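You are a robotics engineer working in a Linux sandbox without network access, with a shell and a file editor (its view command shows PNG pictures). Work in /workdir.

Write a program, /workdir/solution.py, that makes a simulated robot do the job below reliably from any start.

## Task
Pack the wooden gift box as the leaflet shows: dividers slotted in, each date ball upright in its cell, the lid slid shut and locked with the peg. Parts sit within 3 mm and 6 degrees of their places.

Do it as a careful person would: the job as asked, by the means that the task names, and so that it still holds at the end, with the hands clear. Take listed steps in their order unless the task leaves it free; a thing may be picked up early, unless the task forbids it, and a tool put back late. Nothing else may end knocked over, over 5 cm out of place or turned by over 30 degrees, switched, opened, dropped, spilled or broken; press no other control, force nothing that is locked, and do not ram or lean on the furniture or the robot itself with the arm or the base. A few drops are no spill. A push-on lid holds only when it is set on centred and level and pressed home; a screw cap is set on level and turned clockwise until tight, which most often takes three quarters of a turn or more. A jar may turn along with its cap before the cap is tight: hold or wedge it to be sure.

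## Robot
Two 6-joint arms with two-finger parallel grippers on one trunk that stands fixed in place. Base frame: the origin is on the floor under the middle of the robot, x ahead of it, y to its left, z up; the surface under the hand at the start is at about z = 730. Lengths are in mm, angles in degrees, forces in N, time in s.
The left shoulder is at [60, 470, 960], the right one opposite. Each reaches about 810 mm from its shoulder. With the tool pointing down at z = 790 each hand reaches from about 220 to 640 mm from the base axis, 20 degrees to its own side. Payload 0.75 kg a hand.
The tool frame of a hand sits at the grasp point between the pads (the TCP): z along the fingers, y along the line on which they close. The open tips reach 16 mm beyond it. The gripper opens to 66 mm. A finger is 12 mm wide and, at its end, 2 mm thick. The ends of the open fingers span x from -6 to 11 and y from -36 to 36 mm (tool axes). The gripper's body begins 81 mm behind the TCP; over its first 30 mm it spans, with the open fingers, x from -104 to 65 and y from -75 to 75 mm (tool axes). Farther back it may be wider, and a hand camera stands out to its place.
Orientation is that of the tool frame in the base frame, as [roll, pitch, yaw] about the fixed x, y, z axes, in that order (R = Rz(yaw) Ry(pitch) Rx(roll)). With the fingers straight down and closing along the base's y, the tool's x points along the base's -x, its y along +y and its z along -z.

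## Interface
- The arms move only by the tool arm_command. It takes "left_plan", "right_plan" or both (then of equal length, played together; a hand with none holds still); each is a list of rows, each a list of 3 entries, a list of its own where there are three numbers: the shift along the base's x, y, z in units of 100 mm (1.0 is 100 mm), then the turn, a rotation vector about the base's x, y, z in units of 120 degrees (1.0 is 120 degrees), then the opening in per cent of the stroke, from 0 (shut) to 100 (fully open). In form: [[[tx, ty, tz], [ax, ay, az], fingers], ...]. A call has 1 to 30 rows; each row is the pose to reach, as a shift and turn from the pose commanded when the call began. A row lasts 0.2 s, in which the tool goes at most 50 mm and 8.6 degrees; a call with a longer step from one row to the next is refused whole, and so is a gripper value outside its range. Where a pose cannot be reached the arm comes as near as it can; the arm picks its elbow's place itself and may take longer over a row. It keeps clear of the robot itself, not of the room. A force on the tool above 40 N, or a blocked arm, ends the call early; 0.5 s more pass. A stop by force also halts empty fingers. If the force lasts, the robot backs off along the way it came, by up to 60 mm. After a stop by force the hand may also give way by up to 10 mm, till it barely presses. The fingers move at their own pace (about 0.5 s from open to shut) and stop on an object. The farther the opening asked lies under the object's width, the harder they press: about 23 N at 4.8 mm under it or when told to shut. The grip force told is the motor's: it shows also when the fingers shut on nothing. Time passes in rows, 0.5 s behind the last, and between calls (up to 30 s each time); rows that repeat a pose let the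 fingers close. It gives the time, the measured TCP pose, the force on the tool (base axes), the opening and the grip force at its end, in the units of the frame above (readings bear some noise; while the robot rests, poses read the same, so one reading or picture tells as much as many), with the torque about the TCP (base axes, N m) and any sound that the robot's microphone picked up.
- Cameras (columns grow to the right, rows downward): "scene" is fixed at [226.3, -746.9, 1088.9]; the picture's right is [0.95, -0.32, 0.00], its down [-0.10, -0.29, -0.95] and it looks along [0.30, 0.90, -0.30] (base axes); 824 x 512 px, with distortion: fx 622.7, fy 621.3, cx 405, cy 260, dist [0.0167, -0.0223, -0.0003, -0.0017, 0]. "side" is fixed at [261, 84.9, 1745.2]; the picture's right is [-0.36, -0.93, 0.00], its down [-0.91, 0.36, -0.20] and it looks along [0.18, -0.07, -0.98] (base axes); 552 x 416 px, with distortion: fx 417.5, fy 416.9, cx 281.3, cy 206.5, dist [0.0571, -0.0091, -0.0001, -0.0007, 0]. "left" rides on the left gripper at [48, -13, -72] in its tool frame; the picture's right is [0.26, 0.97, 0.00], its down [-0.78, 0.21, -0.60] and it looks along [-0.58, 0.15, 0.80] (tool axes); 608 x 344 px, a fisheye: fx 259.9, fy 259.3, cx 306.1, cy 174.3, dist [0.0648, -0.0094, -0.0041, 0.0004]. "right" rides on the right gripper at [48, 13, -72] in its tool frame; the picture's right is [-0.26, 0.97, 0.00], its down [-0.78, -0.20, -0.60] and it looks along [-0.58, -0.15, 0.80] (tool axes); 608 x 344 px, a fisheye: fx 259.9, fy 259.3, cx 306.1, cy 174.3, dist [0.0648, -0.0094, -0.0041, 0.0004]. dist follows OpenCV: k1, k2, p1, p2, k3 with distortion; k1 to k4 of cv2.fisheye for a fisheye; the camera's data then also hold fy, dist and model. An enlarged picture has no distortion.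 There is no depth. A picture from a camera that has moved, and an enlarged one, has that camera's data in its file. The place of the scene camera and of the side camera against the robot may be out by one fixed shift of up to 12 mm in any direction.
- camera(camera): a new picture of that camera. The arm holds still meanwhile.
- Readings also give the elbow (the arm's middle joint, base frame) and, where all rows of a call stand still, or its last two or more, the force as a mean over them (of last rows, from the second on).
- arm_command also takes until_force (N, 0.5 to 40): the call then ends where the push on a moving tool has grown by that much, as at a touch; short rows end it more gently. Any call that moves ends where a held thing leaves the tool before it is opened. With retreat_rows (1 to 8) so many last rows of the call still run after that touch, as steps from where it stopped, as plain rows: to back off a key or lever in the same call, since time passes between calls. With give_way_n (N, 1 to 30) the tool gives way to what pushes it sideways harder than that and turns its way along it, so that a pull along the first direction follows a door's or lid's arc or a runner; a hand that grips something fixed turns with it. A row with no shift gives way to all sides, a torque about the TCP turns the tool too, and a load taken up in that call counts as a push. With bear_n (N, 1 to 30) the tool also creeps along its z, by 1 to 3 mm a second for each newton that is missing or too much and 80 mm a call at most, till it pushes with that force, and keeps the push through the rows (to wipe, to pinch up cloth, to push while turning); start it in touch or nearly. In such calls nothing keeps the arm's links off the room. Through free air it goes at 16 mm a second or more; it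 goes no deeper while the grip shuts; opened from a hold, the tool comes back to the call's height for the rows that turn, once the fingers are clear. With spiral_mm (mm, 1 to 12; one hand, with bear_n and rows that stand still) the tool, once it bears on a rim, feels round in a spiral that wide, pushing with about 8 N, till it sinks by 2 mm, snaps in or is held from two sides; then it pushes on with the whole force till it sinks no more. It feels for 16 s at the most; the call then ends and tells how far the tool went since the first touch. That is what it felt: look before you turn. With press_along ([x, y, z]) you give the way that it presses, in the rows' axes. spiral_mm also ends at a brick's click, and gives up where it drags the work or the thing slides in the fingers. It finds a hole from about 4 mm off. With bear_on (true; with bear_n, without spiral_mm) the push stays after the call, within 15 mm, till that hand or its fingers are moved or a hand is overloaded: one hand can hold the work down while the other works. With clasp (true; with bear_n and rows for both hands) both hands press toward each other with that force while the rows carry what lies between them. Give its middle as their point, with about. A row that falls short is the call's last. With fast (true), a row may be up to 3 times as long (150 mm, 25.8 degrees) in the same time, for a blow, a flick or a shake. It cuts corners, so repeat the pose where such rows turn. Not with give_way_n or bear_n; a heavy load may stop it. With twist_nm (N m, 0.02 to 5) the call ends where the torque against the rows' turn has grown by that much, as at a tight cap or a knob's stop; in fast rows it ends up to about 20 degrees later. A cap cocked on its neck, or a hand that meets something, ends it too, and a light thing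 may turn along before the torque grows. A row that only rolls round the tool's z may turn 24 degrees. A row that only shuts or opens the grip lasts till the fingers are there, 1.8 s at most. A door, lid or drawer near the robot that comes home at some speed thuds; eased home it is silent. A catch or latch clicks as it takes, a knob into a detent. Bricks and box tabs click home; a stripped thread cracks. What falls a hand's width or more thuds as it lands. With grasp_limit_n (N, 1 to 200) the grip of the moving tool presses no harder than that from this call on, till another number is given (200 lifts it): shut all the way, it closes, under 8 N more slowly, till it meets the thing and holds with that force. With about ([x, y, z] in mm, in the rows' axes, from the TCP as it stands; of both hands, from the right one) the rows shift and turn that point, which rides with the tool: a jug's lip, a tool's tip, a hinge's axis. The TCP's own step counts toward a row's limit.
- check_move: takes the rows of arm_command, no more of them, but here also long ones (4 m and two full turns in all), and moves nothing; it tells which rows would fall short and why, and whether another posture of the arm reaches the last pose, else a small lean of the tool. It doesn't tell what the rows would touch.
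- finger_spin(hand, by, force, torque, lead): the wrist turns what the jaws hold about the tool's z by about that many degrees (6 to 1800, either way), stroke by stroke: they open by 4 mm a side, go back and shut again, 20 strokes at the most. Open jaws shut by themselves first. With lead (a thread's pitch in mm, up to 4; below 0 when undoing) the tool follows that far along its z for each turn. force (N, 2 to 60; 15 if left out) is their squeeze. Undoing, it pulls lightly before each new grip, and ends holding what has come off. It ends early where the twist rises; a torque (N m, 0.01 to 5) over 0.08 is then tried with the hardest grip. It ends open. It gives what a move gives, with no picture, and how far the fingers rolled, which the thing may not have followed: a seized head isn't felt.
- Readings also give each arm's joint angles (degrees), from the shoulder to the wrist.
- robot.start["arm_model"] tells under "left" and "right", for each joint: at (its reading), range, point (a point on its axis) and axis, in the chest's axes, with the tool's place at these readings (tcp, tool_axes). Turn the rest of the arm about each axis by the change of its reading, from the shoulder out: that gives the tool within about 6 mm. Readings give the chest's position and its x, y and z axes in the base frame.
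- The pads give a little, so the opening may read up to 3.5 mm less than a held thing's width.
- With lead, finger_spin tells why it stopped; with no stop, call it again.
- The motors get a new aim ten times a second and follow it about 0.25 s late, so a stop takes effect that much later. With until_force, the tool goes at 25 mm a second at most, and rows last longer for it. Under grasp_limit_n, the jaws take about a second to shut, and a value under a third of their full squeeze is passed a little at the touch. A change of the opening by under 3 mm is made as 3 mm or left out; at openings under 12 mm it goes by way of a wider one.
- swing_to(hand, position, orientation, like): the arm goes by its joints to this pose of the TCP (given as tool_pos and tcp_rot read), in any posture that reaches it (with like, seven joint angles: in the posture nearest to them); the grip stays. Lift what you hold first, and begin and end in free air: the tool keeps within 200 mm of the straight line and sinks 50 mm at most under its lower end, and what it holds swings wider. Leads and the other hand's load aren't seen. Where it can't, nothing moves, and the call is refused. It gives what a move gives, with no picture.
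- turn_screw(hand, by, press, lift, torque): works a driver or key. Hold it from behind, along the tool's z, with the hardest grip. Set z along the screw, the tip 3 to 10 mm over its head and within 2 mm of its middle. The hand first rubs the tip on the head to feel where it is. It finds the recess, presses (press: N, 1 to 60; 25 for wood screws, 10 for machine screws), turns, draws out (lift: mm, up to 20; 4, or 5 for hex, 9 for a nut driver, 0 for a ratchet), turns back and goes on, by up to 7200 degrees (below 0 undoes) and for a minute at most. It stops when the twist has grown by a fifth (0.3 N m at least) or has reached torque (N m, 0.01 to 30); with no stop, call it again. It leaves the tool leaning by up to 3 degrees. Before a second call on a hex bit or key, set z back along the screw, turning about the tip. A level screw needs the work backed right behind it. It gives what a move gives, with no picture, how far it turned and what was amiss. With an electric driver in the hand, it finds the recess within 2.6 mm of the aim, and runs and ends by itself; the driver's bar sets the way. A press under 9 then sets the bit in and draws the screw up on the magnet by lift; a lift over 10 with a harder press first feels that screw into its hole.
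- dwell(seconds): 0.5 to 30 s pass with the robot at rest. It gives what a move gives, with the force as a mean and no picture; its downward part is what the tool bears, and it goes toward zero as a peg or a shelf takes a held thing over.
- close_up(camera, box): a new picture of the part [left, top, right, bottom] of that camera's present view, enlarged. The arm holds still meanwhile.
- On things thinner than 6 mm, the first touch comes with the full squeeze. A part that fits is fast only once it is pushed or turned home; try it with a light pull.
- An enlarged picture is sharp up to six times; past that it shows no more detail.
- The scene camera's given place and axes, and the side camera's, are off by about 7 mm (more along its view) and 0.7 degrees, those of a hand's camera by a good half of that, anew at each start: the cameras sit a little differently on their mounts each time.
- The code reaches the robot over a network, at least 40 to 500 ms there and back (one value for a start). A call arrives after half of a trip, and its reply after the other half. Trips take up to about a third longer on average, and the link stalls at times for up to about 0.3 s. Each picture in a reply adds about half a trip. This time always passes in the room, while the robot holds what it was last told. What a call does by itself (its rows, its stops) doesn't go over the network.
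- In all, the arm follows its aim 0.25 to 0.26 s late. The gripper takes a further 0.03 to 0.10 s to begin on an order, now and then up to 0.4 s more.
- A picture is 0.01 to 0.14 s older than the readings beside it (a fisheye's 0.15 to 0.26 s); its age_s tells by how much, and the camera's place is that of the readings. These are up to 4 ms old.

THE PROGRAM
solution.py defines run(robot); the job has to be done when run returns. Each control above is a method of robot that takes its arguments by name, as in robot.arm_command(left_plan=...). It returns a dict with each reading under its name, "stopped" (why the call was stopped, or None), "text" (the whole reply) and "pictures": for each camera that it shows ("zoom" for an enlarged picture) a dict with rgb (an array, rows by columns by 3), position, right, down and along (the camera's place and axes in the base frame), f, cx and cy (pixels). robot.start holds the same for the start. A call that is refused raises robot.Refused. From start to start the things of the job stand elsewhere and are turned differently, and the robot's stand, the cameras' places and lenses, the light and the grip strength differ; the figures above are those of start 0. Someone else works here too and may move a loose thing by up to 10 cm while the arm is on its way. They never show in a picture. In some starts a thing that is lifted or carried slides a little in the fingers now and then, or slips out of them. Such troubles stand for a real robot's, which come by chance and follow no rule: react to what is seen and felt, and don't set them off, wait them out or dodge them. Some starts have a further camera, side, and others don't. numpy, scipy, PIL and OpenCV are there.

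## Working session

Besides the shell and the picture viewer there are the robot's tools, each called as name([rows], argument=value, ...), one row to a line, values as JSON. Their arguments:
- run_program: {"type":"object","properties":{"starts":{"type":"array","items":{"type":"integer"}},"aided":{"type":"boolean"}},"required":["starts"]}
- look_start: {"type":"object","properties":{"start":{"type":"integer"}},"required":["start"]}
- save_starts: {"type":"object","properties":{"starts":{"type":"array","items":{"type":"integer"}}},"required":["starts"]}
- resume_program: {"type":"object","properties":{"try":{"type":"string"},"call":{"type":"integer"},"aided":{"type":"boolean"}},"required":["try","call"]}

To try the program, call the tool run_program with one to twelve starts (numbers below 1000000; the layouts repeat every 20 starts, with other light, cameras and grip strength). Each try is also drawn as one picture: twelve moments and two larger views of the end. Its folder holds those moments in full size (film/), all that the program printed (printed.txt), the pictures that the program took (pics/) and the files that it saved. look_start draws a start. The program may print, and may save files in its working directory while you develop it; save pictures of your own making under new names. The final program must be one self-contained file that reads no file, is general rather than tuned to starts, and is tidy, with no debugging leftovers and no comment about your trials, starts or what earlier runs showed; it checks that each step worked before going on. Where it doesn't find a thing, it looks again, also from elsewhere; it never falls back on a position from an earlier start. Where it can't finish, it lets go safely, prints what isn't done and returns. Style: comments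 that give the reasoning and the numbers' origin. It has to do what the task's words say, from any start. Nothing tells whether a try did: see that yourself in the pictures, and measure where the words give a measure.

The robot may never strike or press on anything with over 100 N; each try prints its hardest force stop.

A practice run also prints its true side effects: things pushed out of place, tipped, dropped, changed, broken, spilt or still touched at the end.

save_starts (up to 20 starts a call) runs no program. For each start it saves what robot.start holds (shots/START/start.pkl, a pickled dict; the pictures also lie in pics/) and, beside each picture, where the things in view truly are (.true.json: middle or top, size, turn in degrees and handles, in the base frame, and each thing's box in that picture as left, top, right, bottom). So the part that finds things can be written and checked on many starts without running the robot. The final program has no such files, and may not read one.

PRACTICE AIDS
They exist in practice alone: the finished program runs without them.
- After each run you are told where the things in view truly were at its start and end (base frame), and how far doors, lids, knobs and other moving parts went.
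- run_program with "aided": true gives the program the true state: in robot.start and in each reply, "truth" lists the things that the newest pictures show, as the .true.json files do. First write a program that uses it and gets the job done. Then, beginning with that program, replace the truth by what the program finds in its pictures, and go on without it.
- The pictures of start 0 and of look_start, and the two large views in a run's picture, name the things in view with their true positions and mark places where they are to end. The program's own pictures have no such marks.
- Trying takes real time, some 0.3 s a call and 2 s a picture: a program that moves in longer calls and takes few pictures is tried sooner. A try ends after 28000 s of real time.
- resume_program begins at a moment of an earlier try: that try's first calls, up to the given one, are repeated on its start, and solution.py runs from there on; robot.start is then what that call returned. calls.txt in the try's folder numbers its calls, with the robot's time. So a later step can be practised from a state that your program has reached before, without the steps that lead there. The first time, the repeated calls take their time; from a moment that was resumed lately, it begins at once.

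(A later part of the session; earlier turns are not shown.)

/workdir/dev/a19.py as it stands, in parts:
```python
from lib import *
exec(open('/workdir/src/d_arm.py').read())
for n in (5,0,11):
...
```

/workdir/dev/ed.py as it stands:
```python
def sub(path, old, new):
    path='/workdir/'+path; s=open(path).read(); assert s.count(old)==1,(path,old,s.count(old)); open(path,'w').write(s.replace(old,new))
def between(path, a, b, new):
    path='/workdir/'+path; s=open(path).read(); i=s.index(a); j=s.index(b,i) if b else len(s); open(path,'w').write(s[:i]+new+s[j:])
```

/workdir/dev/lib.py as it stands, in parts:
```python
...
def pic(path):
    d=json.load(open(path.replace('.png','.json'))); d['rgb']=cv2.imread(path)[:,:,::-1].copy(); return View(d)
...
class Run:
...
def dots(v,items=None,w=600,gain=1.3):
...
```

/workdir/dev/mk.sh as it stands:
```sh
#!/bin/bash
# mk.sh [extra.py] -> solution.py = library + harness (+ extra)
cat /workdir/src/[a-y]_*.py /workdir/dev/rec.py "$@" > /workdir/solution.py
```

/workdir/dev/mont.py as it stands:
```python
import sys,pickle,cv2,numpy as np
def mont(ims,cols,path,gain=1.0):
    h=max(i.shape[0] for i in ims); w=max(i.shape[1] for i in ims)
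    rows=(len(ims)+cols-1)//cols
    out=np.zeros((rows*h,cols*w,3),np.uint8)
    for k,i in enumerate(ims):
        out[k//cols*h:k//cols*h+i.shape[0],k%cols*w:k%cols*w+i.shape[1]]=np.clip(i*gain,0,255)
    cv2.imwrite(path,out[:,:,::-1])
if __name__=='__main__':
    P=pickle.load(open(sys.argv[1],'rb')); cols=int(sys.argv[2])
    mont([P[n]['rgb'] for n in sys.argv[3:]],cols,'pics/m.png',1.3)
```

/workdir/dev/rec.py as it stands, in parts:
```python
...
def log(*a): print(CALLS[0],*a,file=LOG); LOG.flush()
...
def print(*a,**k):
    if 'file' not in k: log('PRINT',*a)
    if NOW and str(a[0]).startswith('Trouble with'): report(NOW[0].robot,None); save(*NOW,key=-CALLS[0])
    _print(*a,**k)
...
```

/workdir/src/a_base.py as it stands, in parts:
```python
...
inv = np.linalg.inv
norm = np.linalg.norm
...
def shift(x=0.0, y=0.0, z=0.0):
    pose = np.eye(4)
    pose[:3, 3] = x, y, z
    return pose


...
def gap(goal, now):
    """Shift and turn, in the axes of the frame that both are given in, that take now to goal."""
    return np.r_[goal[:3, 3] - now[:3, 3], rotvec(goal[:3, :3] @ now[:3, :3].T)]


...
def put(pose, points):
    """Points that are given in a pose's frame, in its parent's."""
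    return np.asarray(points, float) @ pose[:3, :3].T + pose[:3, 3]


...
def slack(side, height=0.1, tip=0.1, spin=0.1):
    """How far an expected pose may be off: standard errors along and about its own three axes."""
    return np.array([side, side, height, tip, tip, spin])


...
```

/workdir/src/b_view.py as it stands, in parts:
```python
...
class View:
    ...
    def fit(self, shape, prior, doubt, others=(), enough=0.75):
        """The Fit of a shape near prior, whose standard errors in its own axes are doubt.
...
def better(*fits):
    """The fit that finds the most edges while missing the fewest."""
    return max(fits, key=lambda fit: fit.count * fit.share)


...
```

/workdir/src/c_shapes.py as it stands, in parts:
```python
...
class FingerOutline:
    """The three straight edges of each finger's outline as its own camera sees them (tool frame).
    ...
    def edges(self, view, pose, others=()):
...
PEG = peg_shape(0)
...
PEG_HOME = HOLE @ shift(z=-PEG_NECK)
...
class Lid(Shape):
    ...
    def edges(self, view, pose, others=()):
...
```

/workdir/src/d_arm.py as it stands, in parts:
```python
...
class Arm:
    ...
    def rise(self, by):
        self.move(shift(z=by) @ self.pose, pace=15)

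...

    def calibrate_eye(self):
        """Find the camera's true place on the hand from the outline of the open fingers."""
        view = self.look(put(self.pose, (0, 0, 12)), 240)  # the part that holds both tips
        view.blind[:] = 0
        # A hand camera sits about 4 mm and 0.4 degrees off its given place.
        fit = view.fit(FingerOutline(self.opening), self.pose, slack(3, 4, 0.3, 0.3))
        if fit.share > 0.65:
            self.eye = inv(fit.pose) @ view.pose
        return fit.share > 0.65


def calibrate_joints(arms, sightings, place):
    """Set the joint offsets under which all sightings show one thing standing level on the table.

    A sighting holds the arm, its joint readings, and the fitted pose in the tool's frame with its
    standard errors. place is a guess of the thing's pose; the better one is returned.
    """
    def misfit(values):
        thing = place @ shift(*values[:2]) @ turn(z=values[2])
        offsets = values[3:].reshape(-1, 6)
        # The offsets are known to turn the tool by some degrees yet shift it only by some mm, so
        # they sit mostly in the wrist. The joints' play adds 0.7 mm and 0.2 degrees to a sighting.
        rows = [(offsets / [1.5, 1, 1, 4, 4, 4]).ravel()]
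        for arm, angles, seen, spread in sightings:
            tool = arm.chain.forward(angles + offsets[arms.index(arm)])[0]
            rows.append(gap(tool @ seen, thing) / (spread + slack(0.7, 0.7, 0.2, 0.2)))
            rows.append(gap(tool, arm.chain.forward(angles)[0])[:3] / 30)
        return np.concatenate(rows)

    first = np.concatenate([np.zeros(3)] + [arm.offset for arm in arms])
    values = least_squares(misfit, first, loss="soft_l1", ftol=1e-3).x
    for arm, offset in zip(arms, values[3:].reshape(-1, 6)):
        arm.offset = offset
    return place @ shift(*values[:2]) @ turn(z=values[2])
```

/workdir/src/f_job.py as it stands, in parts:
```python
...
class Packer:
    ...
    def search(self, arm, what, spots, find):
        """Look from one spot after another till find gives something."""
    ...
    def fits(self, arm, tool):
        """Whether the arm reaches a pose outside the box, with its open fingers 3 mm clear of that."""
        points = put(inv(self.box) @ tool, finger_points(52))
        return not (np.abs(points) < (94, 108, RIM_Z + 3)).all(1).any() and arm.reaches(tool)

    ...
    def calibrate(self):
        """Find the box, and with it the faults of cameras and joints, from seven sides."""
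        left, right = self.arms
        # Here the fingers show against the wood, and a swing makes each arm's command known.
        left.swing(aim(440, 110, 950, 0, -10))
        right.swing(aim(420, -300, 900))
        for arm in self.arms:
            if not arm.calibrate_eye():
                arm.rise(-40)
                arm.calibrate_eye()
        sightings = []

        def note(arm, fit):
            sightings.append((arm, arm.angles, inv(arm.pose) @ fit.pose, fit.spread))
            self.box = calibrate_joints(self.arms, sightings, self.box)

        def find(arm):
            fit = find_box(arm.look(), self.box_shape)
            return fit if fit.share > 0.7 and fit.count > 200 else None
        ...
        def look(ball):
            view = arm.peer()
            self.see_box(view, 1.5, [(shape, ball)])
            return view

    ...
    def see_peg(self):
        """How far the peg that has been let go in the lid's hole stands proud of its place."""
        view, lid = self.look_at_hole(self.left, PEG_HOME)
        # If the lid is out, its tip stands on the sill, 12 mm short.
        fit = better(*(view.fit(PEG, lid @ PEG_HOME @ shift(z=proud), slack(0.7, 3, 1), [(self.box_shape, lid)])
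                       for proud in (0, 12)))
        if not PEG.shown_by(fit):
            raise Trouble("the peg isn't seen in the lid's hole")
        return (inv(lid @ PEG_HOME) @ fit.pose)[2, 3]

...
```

```bash
cd /workdir/dev && cat > i2.py <<'E'
from lib import *
data=[]
for f in sorted(glob.glob('/workdir/runs/*/out.pkl')):
    name=f.split('/')[-2]
    if int(name[:3])<30: continue
    try: fits=pickle.load(open(f,'rb'))['fits']
    except Exception as e: continue
    ks=[k for k,d in enumerate(fits[:4]) if d['shape'][0]=='FingerOutline']
    if not ks: continue
    R=Run(name)
    for k in ks:
        d=R.fits[k]; data.append((name,k,R.index[d['md5']],d['pose'],d['prior'],d['fit'],d['share']))
pickle.dump(data,open('fingers.pkl','wb')); print(len(data),len({d[0].split('start')[1] for d in data}))
E
python3 i2.py; cat > i3.py <<'E'
from lib import *
R=Run('058_start130'); ims=[]
for k in (1,2):
    v=R[k]; v.blind[:]=0; v.hands=[]
    for doubt in (slack(3,4,.3,.3),slack(5,5,.3,.3),slack(7,6,.3,.3)):
        t=time.time(); f=v.fit(FingerOutline(65.9),v.prior,doubt); print(k,doubt,f.share,gap(inv(v.prior)@f.pose,np.eye(4)),time.time()-t)
    ims.append(dots(v,[(FingerOutline(65.9),f.pose)]))
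cv2.imwrite('/workdir/pics/m.png',np.hstack(ims)[:,:,::-1])
E
python3 i3.py
```

```text
95 42
1 [3.  3.  4.  0.3 0.3 0.3] 0.12931034482758622 [ 1.49 -0.95  1.79 -0.04  0.02  0.01] 0.1664714813232422
1 [5.  5.  5.  0.3 0.3 0.3] 0.646551724137931 [ 9.86 -3.96 -3.9  -0.23  0.07  0.19] 0.1797041893005371
1 [7.  7.  6.  0.3 0.3 0.3] 0.646551724137931 [ 9.86 -3.96 -3.9  -0.23  0.07  0.2 ] 0.19396471977233887
2 [3.  3.  4.  0.3 0.3 0.3] 0.21551724137931033 [ 2.35 -1.18  2.62 -0.05  0.03  0.01] 0.151414155960083
2 [5.  5.  5.  0.3 0.3 0.3] 0.7155172413793104 [ 9.84 -3.95 -3.84 -0.16  0.01  0.23] 0.18489408493041992
2 [7.  7.  6.  0.3 0.3 0.3] 0.7155172413793104 [ 9.84 -3.95 -3.84 -0.16  0.01  0.23] 0.1920607089996338
```

View /workdir/pics/m.png

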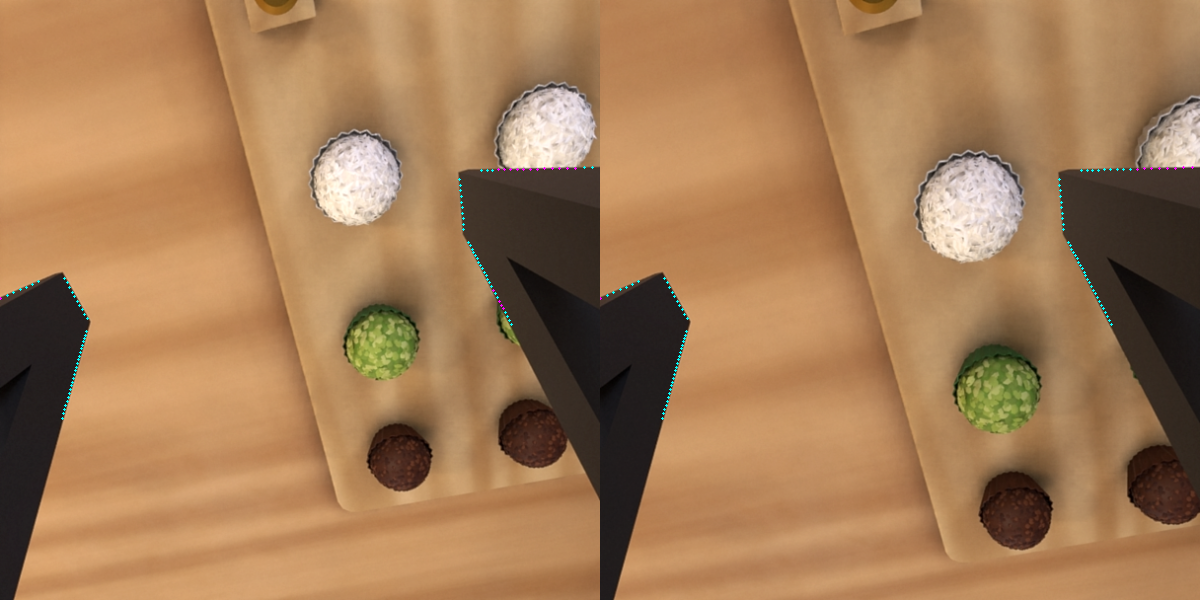

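```bash
cd /workdir/dev && cat > i4.py <<'E'
from lib import *
data=pickle.load(open('fingers.pkl','rb')); rng=np.random.default_rng(1); seen=set()
O=FingerOutline(65.9)
def cal(v,prior):
    return [v.fit(O,prior@shift(x,y),slack(4,5,.3,.3),enough=0.5) for x,y in ((0,0),(7,7),(7,-7),(-7,7),(-7,-7))]
bad=0;n=0;wrong=[];right=[];t=time.time();errs=[]
for name,k,f,pose,prior,fit,share in data:
    key=(name.split('start')[1],k)
    if key in seen: continue
    seen.add(key); v=pic(f); v.pose=pose; v.blind[:]=0
    ref=better(*cal(v,prior))
    if share>.6 and norm(gap(ref.pose,fit)[:3])>.5: print('differs',name,k,gap(ref.pose,fit))
    for _ in range(2):
        d=rng.standard_normal(3); d*=14/norm(d)
        fits=cal(v,ref.pose@shift(*d)); b=better(*fits); n+=1
        e=norm(gap(b.pose,ref.pose)[:3]); errs.append(e)
        if e>1: bad+=1; print(name,k,d,gap(b.pose,ref.pose),b.share,ref.share)
        for g in fits: (wrong if norm(gap(g.pose,ref.pose)[:3])>1.5 else right).append(g.share)
print(n,bad,'wrong',np.sort(wrong)[-10:],len(wrong),'right',np.sort(right)[:10],np.percentile(errs,[50,90,100]),(time.time()-t)/n/1.5,v.rgb.shape)
E
python3 i4.py
```

```text
174 0 wrong [0.5  0.5  0.5  0.5  0.5  0.51 0.51 0.52 0.54 0.56] 487 right [0.47 0.47 0.49 0.5  0.56 0.56 0.61 0.61 0.61 0.61] [0.03 0.07 0.09] 0.5277871126416086 (608, 608, 3)
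```

```bash
cd /workdir/dev && cat > x.py <<'E'
from ed import *
between('/workdir/src/d_arm.py','    def calibrate_eye(self):','def calibrate_joints(','''    def see_eye(self):
        """The camera's true pose on the hand, from the outline of the open fingers, or None."""
        view, outline = self.look(put(self.pose, (0, 0, 12)), 300), FingerOutline(self.opening)
        view.blind[:] = 0
        # A hand camera sits about 4 mm and 0.4 degrees off its given place, but may be off by three
        # times that; one search finds it within about 8 mm of its beginning.
        fit = better(*(view.fit(outline, self.pose @ shift(x, y), slack(4, 5, 0.3, 0.3))
                       for x, y in ((0, 0), (7, 7), (7, -7), (-7, 7), (-7, -7))))
        # A wrong fit lays the outline on one finger only: half of its edges.
        return inv(fit.pose) @ view.pose if fit.share > 0.65 else None


''')
sub('/workdir/src/f_job.py','''            if not arm.calibrate_eye():
                arm.rise(-40)
                arm.calibrate_eye()
''','''            spots = [shift(*by) @ arm.command for by in ((0, 0, 0), (-60, 0, -20), (50, 40 * arm.sign, -40))]
            arm.eye = self.search(arm, "outline of the fingers", spots, arm.see_eye)
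''')
sub('/workdir/src/f_job.py','''        fit = better(*(view.fit(PEG, lid @ PEG_HOME @ shift(z=proud), slack(0.7, 3, 1), [(self.box_shape, lid)])
                       for proud in (0, 12)))
''','''        guesses = (lid @ PEG_HOME @ shift(z=proud) for proud in (0, 12))
        fit = better(*(view.fit(PEG, guess, slack(0.7, 3, 1), [(self.box_shape, lid)]) for guess in guesses))
''')
E
cat ed.py; python3 x.py; sed -n 243,262p ../src/d_arm.py; awk 'length>110{print FILENAME": "FNR}' ../src/*.py
cat > i5.py <<'E'
from lib import *
for name in ('058_start132','058_start131','058_start133','058_start126','058_start127'):
    d=pickle.load(open(f'/workdir/runs/{name}/out.pkl','rb'))
    el=np.array([m[5][2] for m in d['moves'] if m[0]=='right']); print(name,np.sort(el)[:14])
E
python3 i5.py; grep -h "hardest\|force stop" ../runs/058_start132/* 2>/dev/null | head; sed -n 225,236p ../runs/058_start132/calls.txt
```

```text
def sub(path, old, new):
    path='/workdir/'+path; s=open(path).read(); assert s.count(old)==1,(path,old,s.count(old)); open(path,'w').write(s.replace(old,new))
def between(path, a, b, new):
    path='/workdir/'+path; s=open(path).read(); i=s.index(a); j=s.index(b,i) if b else len(s); open(path,'w').write(s[:i]+new+s[j:])
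        view = self.look(put(self.pose, (0, 0, 12)), 240)  # the part that holds both tips
        view.blind[:] = 0
        # A hand camera sits about 4 mm and 0.4 degrees off its given place.
        fit = view.fit(FingerOutline(self.opening), self.pose, slack(3, 4, 0.3, 0.3))
        if fit.share > 0.65:
            self.eye = inv(fit.pose) @ view.pose
        return fit.share > 0.65


def calibrate_joints(arms, sightings, place):
    """Set the joint offsets under which all sightings show one thing standing level on the table.

    A sighting holds the arm, its joint readings, and the fitted pose in the tool's frame with its
    standard errors. place is a guess of the thing's pose; the better one is returned.
    """
    def misfit(values):
        thing = place @ shift(*values[:2]) @ turn(z=values[2])
        offsets = values[3:].reshape(-1, 6)
        # The offsets are known to turn the tool by some degrees yet shift it only by some mm, so
        # they sit mostly in the wrist. The joints' play adds 0.7 mm and 0.2 degrees to a sighting.
../src/f_job.py: 868
058_start132 [39.53 40.14 40.38 40.44 41.87 42.17 42.19 42.38 42.4  42.46 42.53 42.57 42.75 42.92]
058_start131 [40.66 41.94 43.03 43.11 43.18 43.23 43.28 43.4  43.47 43.52 43.53 43.58 44.16 44.17]
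058_start133 [35.69 39.44 39.97 40.77 40.85 42.39 42.53 42.81 42.86 42.89 43.25 43.29 43.44 43.5 ]
058_start126 [37.25 39.41 40.1  40.71 42.31 42.63 42.95 43.09 43.72 43.89 44.08 44.09 44.14 44.2 ]
058_start127 [40.59 41.51 42.1  43.24 44.05 44.17 44.24 44.27 44.33 44.35 44.37 44.74 44.84 44.88]
225 406.3 s arm_command
226 408.2 s arm_command
227 408.6 s close_up
228 411.7 s arm_command
229 413.4 s arm_command
230 415.2 s arm_command
231 417.3 s arm_command
232 417.6 s close_up
233 421.1 s arm_command
234 421.4 s camera
235 423.1 s arm_command
236 424.8 s arm_commandTraceback (most recent call last):
  File "/workdir/dev/x.py", line 2, in <module>
    between('/workdir/src/d_arm.py','    def calibrate_eye(self):','def calibrate_joints(','''    def see_eye(self):
    ~~~~~~~^^^^^^^^^^^^^^^^^^^^^^^^^^^^^^^^^^^^^^^^^^^^^^^^^^^^^^^^^^^^^^^^^^^^^^^^^^^^^^^^^^^^^^^^^^^^^^^^^^^^^^^^^
            """The camera's true pose on the hand, from the outline of the open fingers, or None."""
            ^^^^^^^^^^^^^^^^^^^^^^^^^^^^^^^^^^^^^^^^^^^^^^^^^^^^^^^^^^^^^^^^^^^^^^^^^^^^^^^^^^^^^^^^
    ...<9 lines>...
    
    
    ''')
    ^^^^
  File "/workdir/dev/ed.py", line 4, in between
    path='/workdir/'+path; s=open(path).read(); i=s.index(a); j=s.index(b,i) if b else len(s); open(path,'w').write(s[:i]+new+s[j:])
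                             ~~~~^^^^^^
FileNotFoundError: [Errno 2] No such file or directory: '/workdir//workdir/src/d_arm.py'
```

```bash
cd /workdir/dev && sed -i "s#'/workdir/src#'src#" x.py && python3 x.py; sed -n 241,256p ../src/d_arm.py; awk 'length>110{print FILENAME": "FNR}' ../src/*.py
cat > i5.py <<'E'
from lib import *
import re
# forces read after every move, against the elbow and wrist angles
rows=[]
for f in sorted(glob.glob('/workdir/runs/0[45]*/log.txt')):
    name=f.split('/')[-2]
    try: d=pickle.load(open(f.replace('log.txt','out.pkl'),'rb'))
    except Exception: continue
    L=[l for l in open(f) if '  move ' in l]
    if len(L)!=len(d['moves']): continue
    for l,m in zip(L,d['moves']):
        F=np.array(l.split('F [')[1].split(']')[0].split(),float)
        rows.append((norm(F),name,l.split()[0],m[0],m[6],m[5],F,l.split('[')[1].split(']')[0]))
rows.sort(key=lambda r:-r[0]); print(len(rows))
for r in [r for r in rows if r[4]][:25]: print(*r)
for f in sorted(glob.glob('/workdir/runs/0[345]*/log.txt')):
    for l in open(f):
        if ' STOP ' in l and 'force' in l: print(f.split('/')[-2],l[:120].strip())
E
python3 i5.py
```

```text
    def see_eye(self):
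        """The camera's true pose on the hand, from the outline of the open fingers, or None."""
        view, outline = self.look(put(self.pose, (0, 0, 12)), 300), FingerOutline(self.opening)
        view.blind[:] = 0
        # A hand camera sits about 4 mm and 0.4 degrees off its given place, but may be off by three
        # times that; one search finds it within about 8 mm of its beginning.
        fit = better(*(view.fit(outline, self.pose @ shift(x, y), slack(4, 5, 0.3, 0.3))
                       for x, y in ((0, 0), (7, 7), (7, -7), (-7, 7), (-7, -7))))
        # A wrong fit lays the outline on one finger only: half of its edges.
        return inv(fit.pose) @ view.pose if fit.share > 0.65 else None


def calibrate_joints(arms, sightings, place):
    """Set the joint offsets under which all sightings show one thing standing level on the table.

    A sighting holds the arm, its joint readings, and the fitted pose in the tool's frame with its
8555
32.03061035946708 043_start62 312 right True [ 68.01  57.05  41.66 -11.55  70.51  66.72] [12.4 29.4 -2.8] 322.4  87.8 842.6
29.95596768592195 058_start132 275 right True [59.24 57.68 39.53 -6.49 81.26 58.51] [15.4 25.6 -2.2] 378.9  27.4 842.4
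29.59560778223688 053_start121 686 right True [66.97 58.47 38.79  0.43 62.15  2.72] [11.  27.3 -3.1] 317.3 135.5 853.2
28.167534503395927 043_start55 243 right True [61.19 56.5  42.31 -9.49 73.24 59.25] [13.9 24.4 -2.2] 382.5  32.8 842.8
28.00732047161956 058_start132 511 right True [ 64.34  62.03  45.84 -15.34  56.41  38.86] [12.2 24.1 -7.4] 374.   85.4 773.8
27.922929645723066 043_start60 481 right True [26.58 55.57 46.71 -1.09 78.52  2.94] [24.8 12.4 -3.3]  576.7 -217.7  823.9
27.78560778532656 053_start121 714 right True [67.2  67.9  22.75  0.23 70.12  4.13] [11.  25.2 -4. ] 322.8 145.5 838.5
27.32416512905747 043_start62 237 right True [59.7  56.92 40.34 -7.88 76.59 56.91] [13.7 23.6 -1.4] 381.7  33.4 843.7
27.14479692316743 046_start53 991 left True [51.76 56.94 40.5  -2.69 81.43 49.12] [ 17.4 -20.8  -1.2] 430.5  26.  843.3
26.793469353557033 058_start128 304 right True [65.78 57.38 39.72 -3.32 72.66 46.02] [10.8 24.5 -1. ] 323.2  88.2 844.9
26.00884464946492 053_start121 704 right True [66.89 63.22 31.9   0.39 63.88  3.04] [10.1 23.9 -1.8] 322.1 144.1 839.9
25.966516901579233 058_start129 500 right True [26.06 56.63 47.03 -0.51 71.9   1.27] [22.9 11.7 -3.6]  590.5 -210.   811.7
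25.924120042925274 043_start55 447 right True [ 64.31  55.57  45.8  -10.18  57.22  24.94] [ 9.7 23.9 -2.6] 373.8  86.9 841.6
25.905404841461174 058_start131 433 right True [23.11 54.61 47.66  3.39 71.92 -1.39] [24.   9.5 -2.2]  602.1 -233.1  823.4
25.881460546112926 050_start121 350 right True [67.69 57.57 39.8  -7.82 73.64 50.36] [ 9.6 24.  -1.3] 319.3  87.9 844.1
25.782552239838477 043_start61 230 right True [57.04 54.59 51.39 -0.64 44.79  5.68] [13.9 21.2 -4.7] 428.5  85.4 843. 
25.728777662376423 043_start60 522 right True [62.98 60.45 48.26 -9.45 54.39 28.97] [11.6 22.5 -4.6] 376.3  85.2 776. 
25.568339797491742 043_start61 338 right True [67.08 60.61 48.16 -8.01 59.65 51.02] [ 9.3 23.8 -0.9] 323.5  85.  767. 
25.192260716339057 043_start62 399 right True [ 52.91  60.53  48.38 -11.14  67.68  53.25] [15.2 20.  -1.9] 436.6 -25.8 764.5
25.09880475241799 050_start121 495 right True [ 64.62  56.62  42.9  -12.58  63.61  29.73] [10.5 22.7 -2.1] 370.3  88.3 845.1
24.841497539399672 058_start131 389 right True [ 58.43  55.42  44.68 -13.44  68.31  70.12] [12.5 21.4 -1.7] 425.8  30.7 842. 
24.78931221312927 051_start121 649 right True [67.31 51.24 55.35 -2.57 47.93  2.95] [ 9.3 22.9 -1.9] 319.3 122.7 844.1
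24.751969618598032 058_start132 408 right True [ 59.39  62.8   44.83 -20.7   62.74  65.21] [12.1 21.2 -4.1] 426.2  29.1 771.1
24.704250646396865 043_start60 434 right True [ 59.3   55.93  44.47 -19.23  69.19  75.16] [12.9 21.  -1.7] 430.   28.1 842.2
24.642037253441526 053_start121 603 right True [67.81 50.36 52.17 -4.17 52.97  3.84] [ 8.9 22.9 -1.9] 318.2 122.5 866.3
058_start132 233 STOP arm_command stopped in row 1 (right hand): the force on the tool passed its limit at 40 N (the readings are fro
```

```bash
cd /workdir && echo "UNTIL=1" > dev/until1.py && dev/mk.sh dev/until1.py
```

```text
(no output)
```

run_program(starts=[130,129,126,200,201,202])

```text
start 130: the program ran to its end; ended at 46 s after 22 calls; force stops 0; side effects: none; picture: runs/059_start130/film.png
truly, at the start (base frame, mm): wooden gift box middle [537.0, 31.0, 757.0], turned -93.0 degrees; long divider middle [408.0, 307.0, 752.0], turned -89.0 degrees; short divider middle [344.0, 306.0, 752.0], turned -89.0 degrees; long divider middle [440.0, 307.0, 752.0], turned -89.0 degrees; short divider middle [376.0, 306.0, 752.0], turned -89.0 degrees; coconut date ball middle [450.0, -134.0, 756.0], turned -92.0 degrees; coconut date ball middle [448.0, -204.0, 756.0], turned -92.0 degrees; coconut date ball middle [446.0, -274.0, 756.0], turned -92.0 degrees; pistachio date ball middle [525.0, -136.0, 756.0], turned -92.0 degrees; pistachio date ball middle [523.0, -206.0, 756.0], turned -92.0 degrees; pistachio date ball middle [521.0, -276.0, 756.0], turned -92.0 degrees; cocoa date ball middle [600.0, -138.0, 756.0], turned -92.0 degrees; cocoa date ball middle [598.0, -208.0, 756.0], turned -92.0 degrees; cocoa date ball middle [596.0, -278.0, 756.0], turned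 -92.0 degrees; sliding window lid middle [559.0, 309.0, 757.0], turned -89.0 degrees; brass peg middle [380.0, -287.0, 760.0], turned -92.0 degrees
truly, at the end (base frame, mm): wooden gift box middle [537.0, 31.0, 757.0], turned -93.0 degrees; long divider middle [408.0, 307.0, 752.0], turned -89.0 degrees; short divider middle [344.0, 306.0, 752.0], turned -89.0 degrees; long divider middle [440.0, 307.0, 752.0], turned -89.0 degrees; short divider middle [376.0, 306.0, 752.0], turned -89.0 degrees; coconut date ball middle [450.0, -134.0, 756.0], turned -92.0 degrees; coconut date ball middle [448.0, -204.0, 756.0], turned -92.0 degrees; coconut date ball middle [446.0, -274.0, 756.0], turned -92.0 degrees; pistachio date ball middle [525.0, -136.0, 756.0], turned -92.0 degrees; pistachio date ball middle [523.0, -206.0, 756.0], turned -92.0 degrees; pistachio date ball middle [521.0, -276.0, 756.0], turned -92.0 degrees; cocoa date ball middle [600.0, -138.0, 756.0], turned -92.0 degrees; cocoa date ball middle [598.0, -208.0, 756.0], turned -92.0 degrees; cocoa date ball middle [596.0, -278.0, 756.0], turned -92.0 degrees; sliding window lid middle [559.0, 309.0, 757.0], turned -89.0 degrees; brass peg middle [380.0, -287.0, 760.0], turned -92.0 degrees

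start 129: the program ran to its end; ended at 81 s after 47 calls; force stops 0; side effects: none; picture: runs/059_start129/film.png
truly, at the start (base frame, mm): wooden gift box middle [474.0, 68.0, 757.0], turned -94.0 degrees; long divider middle [402.0, 326.0, 752.0], turned -93.0 degrees; short divider middle [338.0, 329.0, 752.0], turned -93.0 degrees; long divider middle [434.0, 324.0, 752.0], turned -93.0 degrees; short divider middle [370.0, 327.0, 752.0], turned -93.0 degrees; coconut date ball middle [438.0, -146.0, 756.0], turned -88.0 degrees; coconut date ball middle [440.0, -216.0, 756.0], turned -88.0 degrees; coconut date ball middle [442.0, -286.0, 756.0], turned -88.0 degrees; pistachio date ball middle [513.0, -144.0, 756.0], turned -88.0 degrees; pistachio date ball middle [515.0, -214.0, 756.0], turned -88.0 degrees; pistachio date ball middle [517.0, -284.0, 756.0], turned -88.0 degrees; cocoa date ball middle [588.0, -142.0, 756.0], turned -88.0 degrees; cocoa date ball middle [590.0, -212.0, 756.0], turned -88.0 degrees; cocoa date ball middle [592.0, -282.0, 756.0], turned -88.0 degrees; sliding window lid middle [552.0, 318.0, 757.0], turned -93.0 degrees; brass peg middle [377.0, -303.0, 760.0], turned -88.0 degrees
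truly, at the end (base frame, mm): wooden gift box middle [398.0, 77.0, 757.0], turned -95.0 degrees; long divider middle [402.0, 326.0, 752.0], turned -93.0 degrees; short divider middle [338.0, 329.0, 752.0], turned -93.0 degrees; long divider middle [434.0, 324.0, 752.0], turned -93.0 degrees; short divider middle [370.0, 327.0, 752.0], turned -93.0 degrees; coconut date ball middle [438.0, -146.0, 756.0], turned -88.0 degrees; coconut date ball middle [440.0, -216.0, 756.0], turned -88.0 degrees; coconut date ball middle [442.0, -286.0, 756.0], turned -88.0 degrees; pistachio date ball middle [513.0, -144.0, 756.0], turned -88.0 degrees; pistachio date ball middle [515.0, -214.0, 756.0], turned -88.0 degrees; pistachio date ball middle [517.0, -284.0, 756.0], turned -88.0 degrees; cocoa date ball middle [588.0, -142.0, 756.0], turned -88.0 degrees; cocoa date ball middle [590.0, -212.0, 756.0], turned -88.0 degrees; cocoa date ball middle [592.0, -282.0, 756.0], turned -88.0 degrees; sliding window lid middle [552.0, 318.0, 757.0], turned -93.0 degrees; brass peg middle [377.0, -303.0, 760.0], turned -88.0 degrees
Trouble with finding the box: the box isn't seen well.

start 126: the program ran to its end; ended at 44 s after 22 calls; force stops 0; side effects: none; picture: runs/059_start126/film.png
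truly, at the start (base frame, mm): wooden gift box middle [495.0, 45.0, 757.0], turned -104.0 degrees; long divider middle [408.0, 321.0, 752.0], turned -93.0 degrees; short divider middle [344.0, 325.0, 752.0], turned -93.0 degrees; long divider middle [440.0, 319.0, 752.0], turned -93.0 degrees; short divider middle [376.0, 323.0, 752.0], turned -93.0 degrees; coconut date ball middle [455.0, -156.0, 756.0], turned -88.0 degrees; coconut date ball middle [458.0, -226.0, 756.0], turned -88.0 degrees; coconut date ball middle [461.0, -296.0, 756.0], turned -88.0 degrees; pistachio date ball middle [530.0, -153.0, 756.0], turned -88.0 degrees; pistachio date ball middle [533.0, -223.0, 756.0], turned -88.0 degrees; pistachio date ball middle [536.0, -293.0, 756.0], turned -88.0 degrees; cocoa date ball middle [605.0, -151.0, 756.0], turned -88.0 degrees; cocoa date ball middle [608.0, -221.0, 756.0], turned -88.0 degrees; cocoa date ball middle [610.0, -291.0, 756.0], turned -88.0 degrees; sliding window lid middle [558.0, 312.0, 757.0], turned -93.0 degrees; brass peg middle [396.0, -314.0, 760.0], turned -88.0 degrees
truly, at the end (base frame, mm): wooden gift box middle [495.0, 45.0, 757.0], turned -104.0 degrees; long divider middle [408.0, 321.0, 752.0], turned -93.0 degrees; short divider middle [344.0, 325.0, 752.0], turned -93.0 degrees; long divider middle [440.0, 319.0, 752.0], turned -93.0 degrees; short divider middle [376.0, 323.0, 752.0], turned -93.0 degrees; coconut date ball middle [455.0, -156.0, 756.0], turned -88.0 degrees; coconut date ball middle [458.0, -226.0, 756.0], turned -88.0 degrees; coconut date ball middle [461.0, -296.0, 756.0], turned -88.0 degrees; pistachio date ball middle [530.0, -153.0, 756.0], turned -88.0 degrees; pistachio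 date ball middle [533.0, -223.0, 756.0], turned -88.0 degrees; pistachio date ball middle [536.0, -293.0, 756.0], turned -88.0 degrees; cocoa date ball middle [605.0, -151.0, 756.0], turned -88.0 degrees; cocoa date ball middle [608.0, -221.0, 756.0], turned -88.0 degrees; cocoa date ball middle [610.0, -291.0, 756.0], turned -88.0 degrees; sliding window lid middle [558.0, 312.0, 757.0], turned -93.0 degrees; brass peg middle [396.0, -314.0, 760.0], turned -88.0 degrees

start 200: the program ran to its end; ended at 42 s after 22 calls; force stops 0; side effects: none; picture: runs/059_start200/film.png
truly, at the start (base frame, mm): wooden gift box middle [487.0, 41.0, 757.0], turned -94.0 degrees; long divider middle [408.0, 293.0, 752.0], turned -85.0 degrees; short divider middle [344.0, 287.0, 752.0], turned -85.0 degrees; long divider middle [440.0, 296.0, 752.0], turned -85.0 degrees; short divider middle [376.0, 290.0, 752.0], turned -85.0 degrees; coconut date ball middle [420.0, -154.0, 756.0], turned -88.0 degrees; coconut date ball middle [423.0, -224.0, 756.0], turned -88.0 degrees; coconut date ball middle [425.0, -294.0, 756.0], turned -88.0 degrees; pistachio date ball middle [495.0, -151.0, 756.0], turned -88.0 degrees; pistachio date ball middle [498.0, -221.0, 756.0], turned -88.0 degrees; pistachio date ball middle [500.0, -291.0, 756.0], turned -88.0 degrees; cocoa date ball middle [570.0, -148.0, 756.0], turned -88.0 degrees; cocoa date ball middle [573.0, -218.0, 756.0], turned -88.0 degrees; cocoa date ball middle [575.0, -288.0, 756.0], turned -88.0 degrees; sliding window lid middle [558.0, 307.0, 757.0], turned -85.0 degrees; brass peg middle [361.0, -311.0, 760.0], turned -88.0 degrees
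truly, at the end (base frame, mm): wooden gift box middle [487.0, 41.0, 757.0], turned -94.0 degrees; long divider middle [408.0, 293.0, 752.0], turned -85.0 degrees; short divider middle [344.0, 287.0, 752.0], turned -85.0 degrees; long divider middle [440.0, 296.0, 752.0], turned -85.0 degrees; short divider middle [376.0, 290.0, 752.0], turned -85.0 degrees; coconut date ball middle [420.0, -154.0, 756.0], turned -88.0 degrees; coconut date ball middle [423.0, -224.0, 756.0], turned -88.0 degrees; coconut date ball middle [425.0, -294.0, 756.0], turned -88.0 degrees; pistachio date ball middle [495.0, -151.0, 756.0], turned -88.0 degrees; pistachio date ball middle [498.0, -221.0, 756.0], turned -88.0 degrees; pistachio date ball middle [500.0, -291.0, 756.0], turned -88.0 degrees; cocoa date ball middle [570.0, -148.0, 756.0], turned -88.0 degrees; cocoa date ball middle [573.0, -218.0, 756.0], turned -88.0 degrees; cocoa date ball middle [575.0, -288.0, 756.0], turned -88.0 degrees; sliding window lid middle [558.0, 307.0, 757.0], turned -85.0 degrees; brass peg middle [361.0, -311.0, 760.0], turned -88.0 degrees

start 201: the program ran to its end; ended at 49 s after 22 calls; force stops 0; side effects: none; picture: runs/059_start201/film.png
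truly, at the start (base frame, mm): wooden gift box middle [535.0, 36.0, 757.0], turned -88.0 degrees; long divider middle [397.0, 274.0, 752.0], turned -89.0 degrees; short divider middle [333.0, 273.0, 752.0], turned -89.0 degrees; long divider middle [429.0, 274.0, 752.0], turned -89.0 degrees; short divider middle [365.0, 273.0, 752.0], turned -89.0 degrees; coconut date ball middle [443.0, -145.0, 756.0], turned -88.0 degrees; coconut date ball middle [445.0, -215.0, 756.0], turned -88.0 degrees; coconut date ball middle [447.0, -285.0, 756.0], turned -88.0 degrees; pistachio date ball middle [518.0, -143.0, 756.0], turned -88.0 degrees; pistachio date ball middle [520.0, -213.0, 756.0], turned -88.0 degrees; pistachio date ball middle [522.0, -283.0, 756.0], turned -88.0 degrees; cocoa date ball middle [593.0, -141.0, 756.0], turned -88.0 degrees; cocoa date ball middle [595.0, -211.0, 756.0], turned -88.0 degrees; cocoa date ball middle [597.0, -281.0, 756.0], turned -88.0 degrees; sliding window lid middle [548.0, 276.0, 757.0], turned -89.0 degrees; brass peg middle [382.0, -302.0, 760.0], turned -88.0 degrees
truly, at the end (base frame, mm): wooden gift box middle [535.0, 36.0, 757.0], turned -88.0 degrees; long divider middle [397.0, 274.0, 752.0], turned -89.0 degrees; short divider middle [333.0, 273.0, 752.0], turned -89.0 degrees; long divider middle [429.0, 274.0, 752.0], turned -89.0 degrees; short divider middle [365.0, 273.0, 752.0], turned -89.0 degrees; coconut date ball middle [443.0, -145.0, 756.0], turned -88.0 degrees; coconut date ball middle [445.0, -215.0, 756.0], turned -88.0 degrees; coconut date ball middle [447.0, -285.0, 756.0], turned -88.0 degrees; pistachio date ball middle [518.0, -143.0, 756.0], turned -88.0 degrees; pistachio date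 ball middle [520.0, -213.0, 756.0], turned -88.0 degrees; pistachio date ball middle [522.0, -283.0, 756.0], turned -88.0 degrees; cocoa date ball middle [593.0, -141.0, 756.0], turned -88.0 degrees; cocoa date ball middle [595.0, -211.0, 756.0], turned -88.0 degrees; cocoa date ball middle [597.0, -281.0, 756.0], turned -88.0 degrees; sliding window lid middle [548.0, 276.0, 757.0], turned -89.0 degrees; brass peg middle [382.0, -302.0, 760.0], turned -88.0 degrees

start 202: the program ran to its end; ended at 42 s after 22 calls; force stops 0; side effects: none; picture: runs/059_start202/film.png
truly, at the start (base frame, mm): wooden gift box middle [505.0, 56.0, 757.0], turned -91.0 degrees; long divider middle [403.0, 330.0, 752.0], turned -93.0 degrees; short divider middle [339.0, 333.0, 752.0], turned -93.0 degrees; long divider middle [435.0, 328.0, 752.0], turned -93.0 degrees; short divider middle [371.0, 332.0, 752.0], turned -93.0 degrees; coconut date ball middle [448.0, -138.0, 756.0], turned -92.0 degrees; coconut date ball middle [446.0, -208.0, 756.0], turned -92.0 degrees; coconut date ball middle [443.0, -278.0, 756.0], turned -92.0 degrees; pistachio date ball middle [523.0, -141.0, 756.0], turned -92.0 degrees; pistachio date ball middle [521.0, -211.0, 756.0], turned -92.0 degrees; pistachio date ball middle [518.0, -281.0, 756.0], turned -92.0 degrees; cocoa date ball middle [598.0, -144.0, 756.0], turned -92.0 degrees; cocoa date ball middle [595.0, -214.0, 756.0], turned -92.0 degrees; cocoa date ball middle [593.0, -284.0, 756.0], turned -92.0 degrees; sliding window lid middle [553.0, 322.0, 757.0], turned -93.0 degrees; brass peg middle [378.0, -291.0, 760.0], turned -92.0 degrees
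truly, at the end (base frame, mm): wooden gift box middle [505.0, 56.0, 757.0], turned -91.0 degrees; long divider middle [403.0, 330.0, 752.0], turned -93.0 degrees; short divider middle [339.0, 333.0, 752.0], turned -93.0 degrees; long divider middle [435.0, 328.0, 752.0], turned -93.0 degrees; short divider middle [371.0, 332.0, 752.0], turned -93.0 degrees; coconut date ball middle [448.0, -138.0, 756.0], turned -92.0 degrees; coconut date ball middle [446.0, -208.0, 756.0], turned -92.0 degrees; coconut date ball middle [443.0, -278.0, 756.0], turned -92.0 degrees; pistachio date ball middle [523.0, -141.0, 756.0], turned -92.0 degrees; pistachio date ball middle [521.0, -211.0, 756.0], turned -92.0 degrees; pistachio date ball middle [518.0, -281.0, 756.0], turned -92.0 degrees; cocoa date ball middle [598.0, -144.0, 756.0], turned -92.0 degrees; cocoa date ball middle [595.0, -214.0, 756.0], turned -92.0 degrees; cocoa date ball middle [593.0, -284.0, 756.0], turned -92.0 degrees; sliding window lid middle [553.0, 322.0, 757.0], turned -93.0 degrees; brass peg middle [378.0, -291.0, 760.0], turned -92.0 degrees
```

```bash
cd /workdir && grep -h "fingers" runs/059_*/log.txt | awk '{ if ($5>0.6) print }' | cut -c1-110 | awk '{k=$1" "$5" "$6; if(k!=p)print; p=k}' | head -40; grep -v fingers runs/059_start129/log.txt | cut -c1-150 | head -70; grep -c . runs/058_start129/printed.txt; grep -h "CAL" runs/059_*/log.txt
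```

```text
4 #0 see_eye<search fingers 0.97 113 [-2.2  1.9  2.9  0.  -0.1 -0.1] @ [442.5 111.9 944.5]
4 #1 see_eye<search fingers 0.98 114 [-9.2 -5.1  2.9  0.  -0.1 -0.1] @ [442.5 111.9 944.5]
4 #2 see_eye<search fingers 0.97 113 [-9.2  8.9  2.9  0.  -0.1 -0.1] @ [442.5 111.9 944.5]
4 #4 see_eye<search fingers 0.98 114 [ 4.8  8.9  2.9 -0.  -0.1 -0.1] @ [442.5 111.9 944.5]
6 #5 see_eye<search fingers 0.82 95 [ 3.3 -2.2 -2.3  0.  -0.1 -0.1] @ [ 416.1 -302.1  901.2]
6 #9 see_eye<search fingers 0.81 94 [10.3  4.8 -2.3 -0.  -0.1 -0.1] @ [ 416.1 -302.1  901.2]
4 #0 see_eye<search fingers 0.87 101 [ 8.4 -0.  -1.5  0.2  0.   0.1] @ [430.6 110.4 950.6]
4 #1 see_eye<search fingers 0.88 102 [ 1.4 -7.  -1.5  0.2  0.   0.1] @ [430.6 110.4 950.6]
4 #2 see_eye<search fingers 0.89 103 [ 1.4  7.  -1.5  0.1  0.   0.1] @ [430.6 110.4 950.5]
6 #5 see_eye<search fingers 0.84 97 [ 1.5 -0.7 -7.   0.2  0.  -0.6] @ [ 419.  -301.1  909.6]
6 #6 see_eye<search fingers 0.76 88 [-5.4 -7.7 -7.   0.2  0.1 -0.6] @ [ 419.  -301.1  909.6]
6 #7 see_eye<search fingers 0.83 96 [-5.5  6.2 -7.   0.2  0.  -0.5] @ [ 419.  -301.1  909.5]
6 #8 see_eye<search fingers 0.84 97 [ 8.5 -7.7 -7.   0.2 -0.  -0.5] @ [ 419.  -301.1  909.6]
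29 #17 see_eye<search fingers 0.84 97 [-0.   0.1  0.1  0.   0.  -0. ] @ [442.  111.9 943.8]
29 #19 see_eye<search fingers 0.84 98 [-7.   7.   0.1  0.   0.  -0. ] @ [442.  111.9 943.8]
29 #20 see_eye<search fingers 0.84 97 [ 7.  -6.9  0.1  0.   0.   0. ] @ [442.  112.  943.8]
31 #22 see_eye<search fingers 0.83 96 [ 0.  -0.1 -0.  -0.  -0.1 -0.1] @ [ 421.4 -298.9  901.4]
31 #26 see_eye<search fingers 0.84 97 [ 7.   6.9 -0.  -0.1 -0.  -0.1] @ [ 421.4 -298.9  901.4]
4 #0 see_eye<search fingers 0.96 111 [-3.5 -4.4 -1.8  0.2 -0.2 -0.3] @ [443.4 105.2 947.5]
4 #1 see_eye<search fingers 0.95 110 [-10.5 -11.4  -1.8   0.2  -0.2  -0.2] @ [443.4 105.2 947.6]
4 #2 see_eye<search fingers 0.96 111 [-10.5   2.6  -1.8   0.1  -0.2  -0.3] @ [443.4 105.2 947.5]
6 #5 see_eye<search fingers 0.83 96 [ 9.9 -4.  -4.1 -0.2  0.   0.2] @ [ 410.6 -303.3  906.1]
6 #6 see_eye<search fingers 0.84 97 [  2.9 -11.   -4.1  -0.2   0.    0.2] @ [ 410.6 -303.3  906.1]
6 #7 see_eye<search fingers 0.84 98 [ 2.9  3.  -4.1 -0.2  0.   0.2] @ [ 410.6 -303.3  906.1]
4 #0 see_eye<search fingers 0.94 109 [-5.3 -0.8  4.8  0.2 -0.1 -0.1] @ [445.2 109.3 941. ]
4 #1 see_eye<search fingers 0.93 108 [-12.3  -7.8   4.8   0.2  -0.1  -0.1] @ [445.2 109.3 941. ]
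4 #3 see_eye<search fingers 0.94 109 [ 1.7 -7.8  4.8  0.2 -0.1 -0.1] @ [445.2 109.3 941. ]
6 #5 see_eye<search fingers 0.92 107 [-4.3  0.5  8.4 -0.1  0.1 -0. ] @ [ 424.6 -299.9  893.7]
6 #6 see_eye<search fingers 0.90 104 [-11.3  -6.5   8.4  -0.1   0.1  -0. ] @ [ 424.6 -299.9  893.7]
6 #7 see_eye<search fingers 0.88 102 [-11.3   7.5   8.4  -0.1   0.1  -0. ] @ [ 424.6 -299.9  893.7]
6 #8 see_eye<search fingers 0.91 105 [ 2.7 -6.5  8.4 -0.1  0.1 -0. ] @ [ 424.6 -299.9  893.7]
6 #9 see_eye<search fingers 0.89 103 [ 2.7  7.5  8.4 -0.1  0.1 -0. ] @ [ 424.6 -299.9  893.7]
4 #0 see_eye<search fingers 0.97 112 [-4.7  3.6  6.8  0.2 -0.1 -0.3] @ [444.6 113.1 938.4]
4 #1 see_eye<search fingers 0.96 111 [-11.7  -3.4   6.8   0.2  -0.1  -0.3] @ [444.6 113.1 938.4]
4 #3 see_eye<search fingers 0.97 112 [ 2.3 -3.4  6.8  0.2 -0.1 -0.3] @ [444.6 113.1 938.4]
4 #4 see_eye<search fingers 0.96 111 [ 2.3 10.6  6.8  0.2 -0.1 -0.3] @ [444.6 113.1 938.4]
6 #5 see_eye<search fingers 0.82 95 [-4.4 -4.9  4.   0.1 -0.2 -0.3] @ [ 424.3 -305.   898.7]
6 #8 see_eye<search fingers 0.78 91 [  2.6 -11.8   3.9   0.1  -0.1  -0.3] @ [ 424.3 -304.9  898.8]
6 #9 see_eye<search fingers 0.81 94 [ 2.6  2.1  4.   0.1 -0.2 -0.3] @ [ 424.3 -305.   898.7]
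4 #0 see_eye<search fingers 0.97 113 [ 7.9  1.3 -1.1 -0.  -0.2 -0.1] @ [432.9 111.4 949. ]
0 STEP 0 finding the box t=0
3   move l follow__<move [440. 110. 950.] by 8.4 miss [-1.4  0.4 -2.4] F [ 9.6 -8.1  2.5]
5   move r follow__<move [ 420. -300.  900.] by 1.4 miss [ 0.6 -0.3  2.6] F [0.7 1.  0.3]
7   move l follow__<move [420. 105. 930.] by 26.2 miss [-0.  -0.6 -3.8] F [ 4.9 -6.2 -1.6]
8 #10 find_box<find box 0.88 507 [ 1.6 -1.2  2.2 -1.4  0.5 -2.9] @ [472.8  60.  732.2]
9   move l follow__<move [366.  128.6 900. ] by 64.0 miss [-0.3 -1.   0.9] F [ 7.1 -7.7  0.1]
10 #11 go_round<calibrate box 0.89 573 [-0.3  0.1  0.3 -0.  -0.3  0. ] @ [475.7  68.7 730.3]
11   move l follow__<move [404.3  98.4 860. ] by 63.8 miss [1.6 1.2 0.4] F [ 3.1 -1.9 -0.4]
12 #12 go_round<calibrate box 0.78 428 [ 0.2  1.7 -0.   0.2 -0.1 -0. ] @ [474.6  70.1 730. ]
13   move l follow__<move [454.8 218.6 880. ] by 130.7 miss [ 0.7 -1.   1.4] F [ 2.9 -1.5  0.2]
14 #13 go_round<calibrate box 0.93 625 [ 2.4 -0.6 -0.2 -0.1  0.1 -0.1] @ [477.1  68.  729.8]
15   move l follow__<move [420. 350. 920.] by 141.5 miss [-0.3 -2.3  3.7] F [ 1.3 -0.4 -0.9]
16   move r follow__<move [363.6 -61.5 900. ] by 245.6 miss [ 0.3 -1.7 -2.6] F [ 0.9  1.8 -0.6]
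17 #14 find_box<find box 0.90 620 [ 3.5 -6.4 -2.1 -0.2 -0.2 -4.8] @ [475.6  63.7 727.9]
18   move r follow__<move [342.  17. 860.] by 91.0 miss [-2.7  1.1 -0.7] F [0.3 1.6 0. ]
19 #15 go_round<calibrate box 0.82 520 [ 2.2 -0.6  0.1 -0.1 -0.3 -0.2] @ [474.2  66.2 730.1]
20   move r follow__<move [441.5 -73.1 860. ] by 138.4 miss [ 0.5 -0.4  0.7] F [-1.3 -1.8 -3. ]
21 #16 go_round<calibrate box 0.25 206 [ 0.4  4.3 -0.1  0.4 -0.2 -0.8] @ [472.2  71.2 729.9]
21 PRINT Trouble with finding the box: the box isn't seen well.
22 grip left 66.0 -> 66.1 0.2
23 grip right 66.0 -> 66.1 0.1
28   move l follow__<move [440. 110. 950.] by 10.5 miss [ 2.   1.9 -6.2] F [ 7.9 -6.5 -0.1]
30   move r follow__<move [ 420. -300.  900.] by 9.9 miss [1.4 1.2 1.3] F [ 3.2  1.2 -1.4]
32   move l follow__<move [420. 105. 930.] by 26.9 miss [-0.1  1.3 -1.7] F [ 2.4 -2.2 -2. ]
33 #27 find_box<find box 0.89 560 [ 0.1 -6.3  0.3  0.7 -0.3 -4.6] @ [394.9  76.3 730.3]
34   move l follow__<move [286.2 133.6 900. ] by 140.9 miss [2.  1.2 3.2] F [ 1.4 -1.8 -1.7]
35 #28 go_round<calibrate box 0.91 587 [ 0.1  2.2 -0.1 -0.5  0.3 -0. ] @ [396.4  75.8 729.9]
36   move l follow__<move [326.3 106.1 860. ] by 64.8 miss [-1.3 -0.8  0.9] F [ 3.2 -4.5 -1.1]
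37 #29 go_round<calibrate box 0.77 422 [ 0.9  1.1  0.1  0.1 -0.2  0.1] @ [397.3  77.1 730.1]
38   move l follow__<move [377.3 226.4 880. ] by 133.7 miss [ 0.2 -0.7  1.1] F [ 3.3 -1.9 -0.5]
39 #30 go_round<calibrate box 0.90 596 [ 1.6 -0.2  0.  -0.3  0.2 -0.2] @ [398.9  76.  730. ]
40   move l follow__<move [420. 350. 920.] by 136.5 miss [-0.3 -1.6  1.6] F [-3.   1.3 -2.5]
41   move r follow__<move [286.5 -52.7 900. ] by 283.2 miss [-1.6  0.3 -0.1] F [0.6 4.5 1. ]
42 #31 find_box<find box 0.86 606 [ 2.2 -4.6 -1.2 -0.1 -0.4 -5.7] @ [400.4  73.6 728.8]
43   move r follow__<move [265.3  26.4 860. ] by 90.5 miss [-1.4 -2.2 -2.1] F [-1.5 -8.1 -2.5]
44 #32 go_round<calibrate box 0.86 536 [ 1.8 -1.6 -0.9 -0.2 -0.3 -0.3] @ [397.   74.7 729.1]
45   move r follow__<move [363.1 -65.2 860. ] by 136.0 miss [ 2.  -0.5  1.3] F [-2.1 -2.1 -1.6]
46 #33 go_round<calibrate box 0.83 689 [-1.8  2.3 -0.4  0.   0.3  0.2] @ [391.6  77.3 729.6]
47   move r follow__<move [ 440. -260.  900.] by 210.1 miss [1.  1.3 0.7] F [ 0.2  0.3 -0.1]
47 CAL [ 0.4  0.1  0.1 -1.2  0.7 -0.6] [ 0.1 -0.5  0.6  0.4 -0.4 -1.1]
0
22 CAL [-1.4 -0.6  0.6  5.6 -0.7  4.3] [-1.  -0.4  0.3  1.4  2.7 -1.5]
47 CAL [ 0.4  0.1  0.1 -1.2  0.7 -0.6] [ 0.1 -0.5  0.6  0.4 -0.4 -1.1]
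22 CAL [-0.5  0.1 -0.3  1.4 -0.6  0.9] [-1.  -0.1 -0.   2.7 -0.7 -2.8]
22 CAL [-0.6 -0.   0.1  1.6  0.1 -0.7] [-0.5 -0.2  0.3  1.  -0.6 -3.2]
22 CAL [-1.3 -0.1 -0.1  2.8  1.4  3.3] [-1.2 -0.4  0.5  3.8 -0.3 -3.5]
22 CAL [ 0.   0.3  0.  -1.2  2.9 -0.2] [ 0.8  0.2 -0.3 -0.9  1.5  3.4]
```

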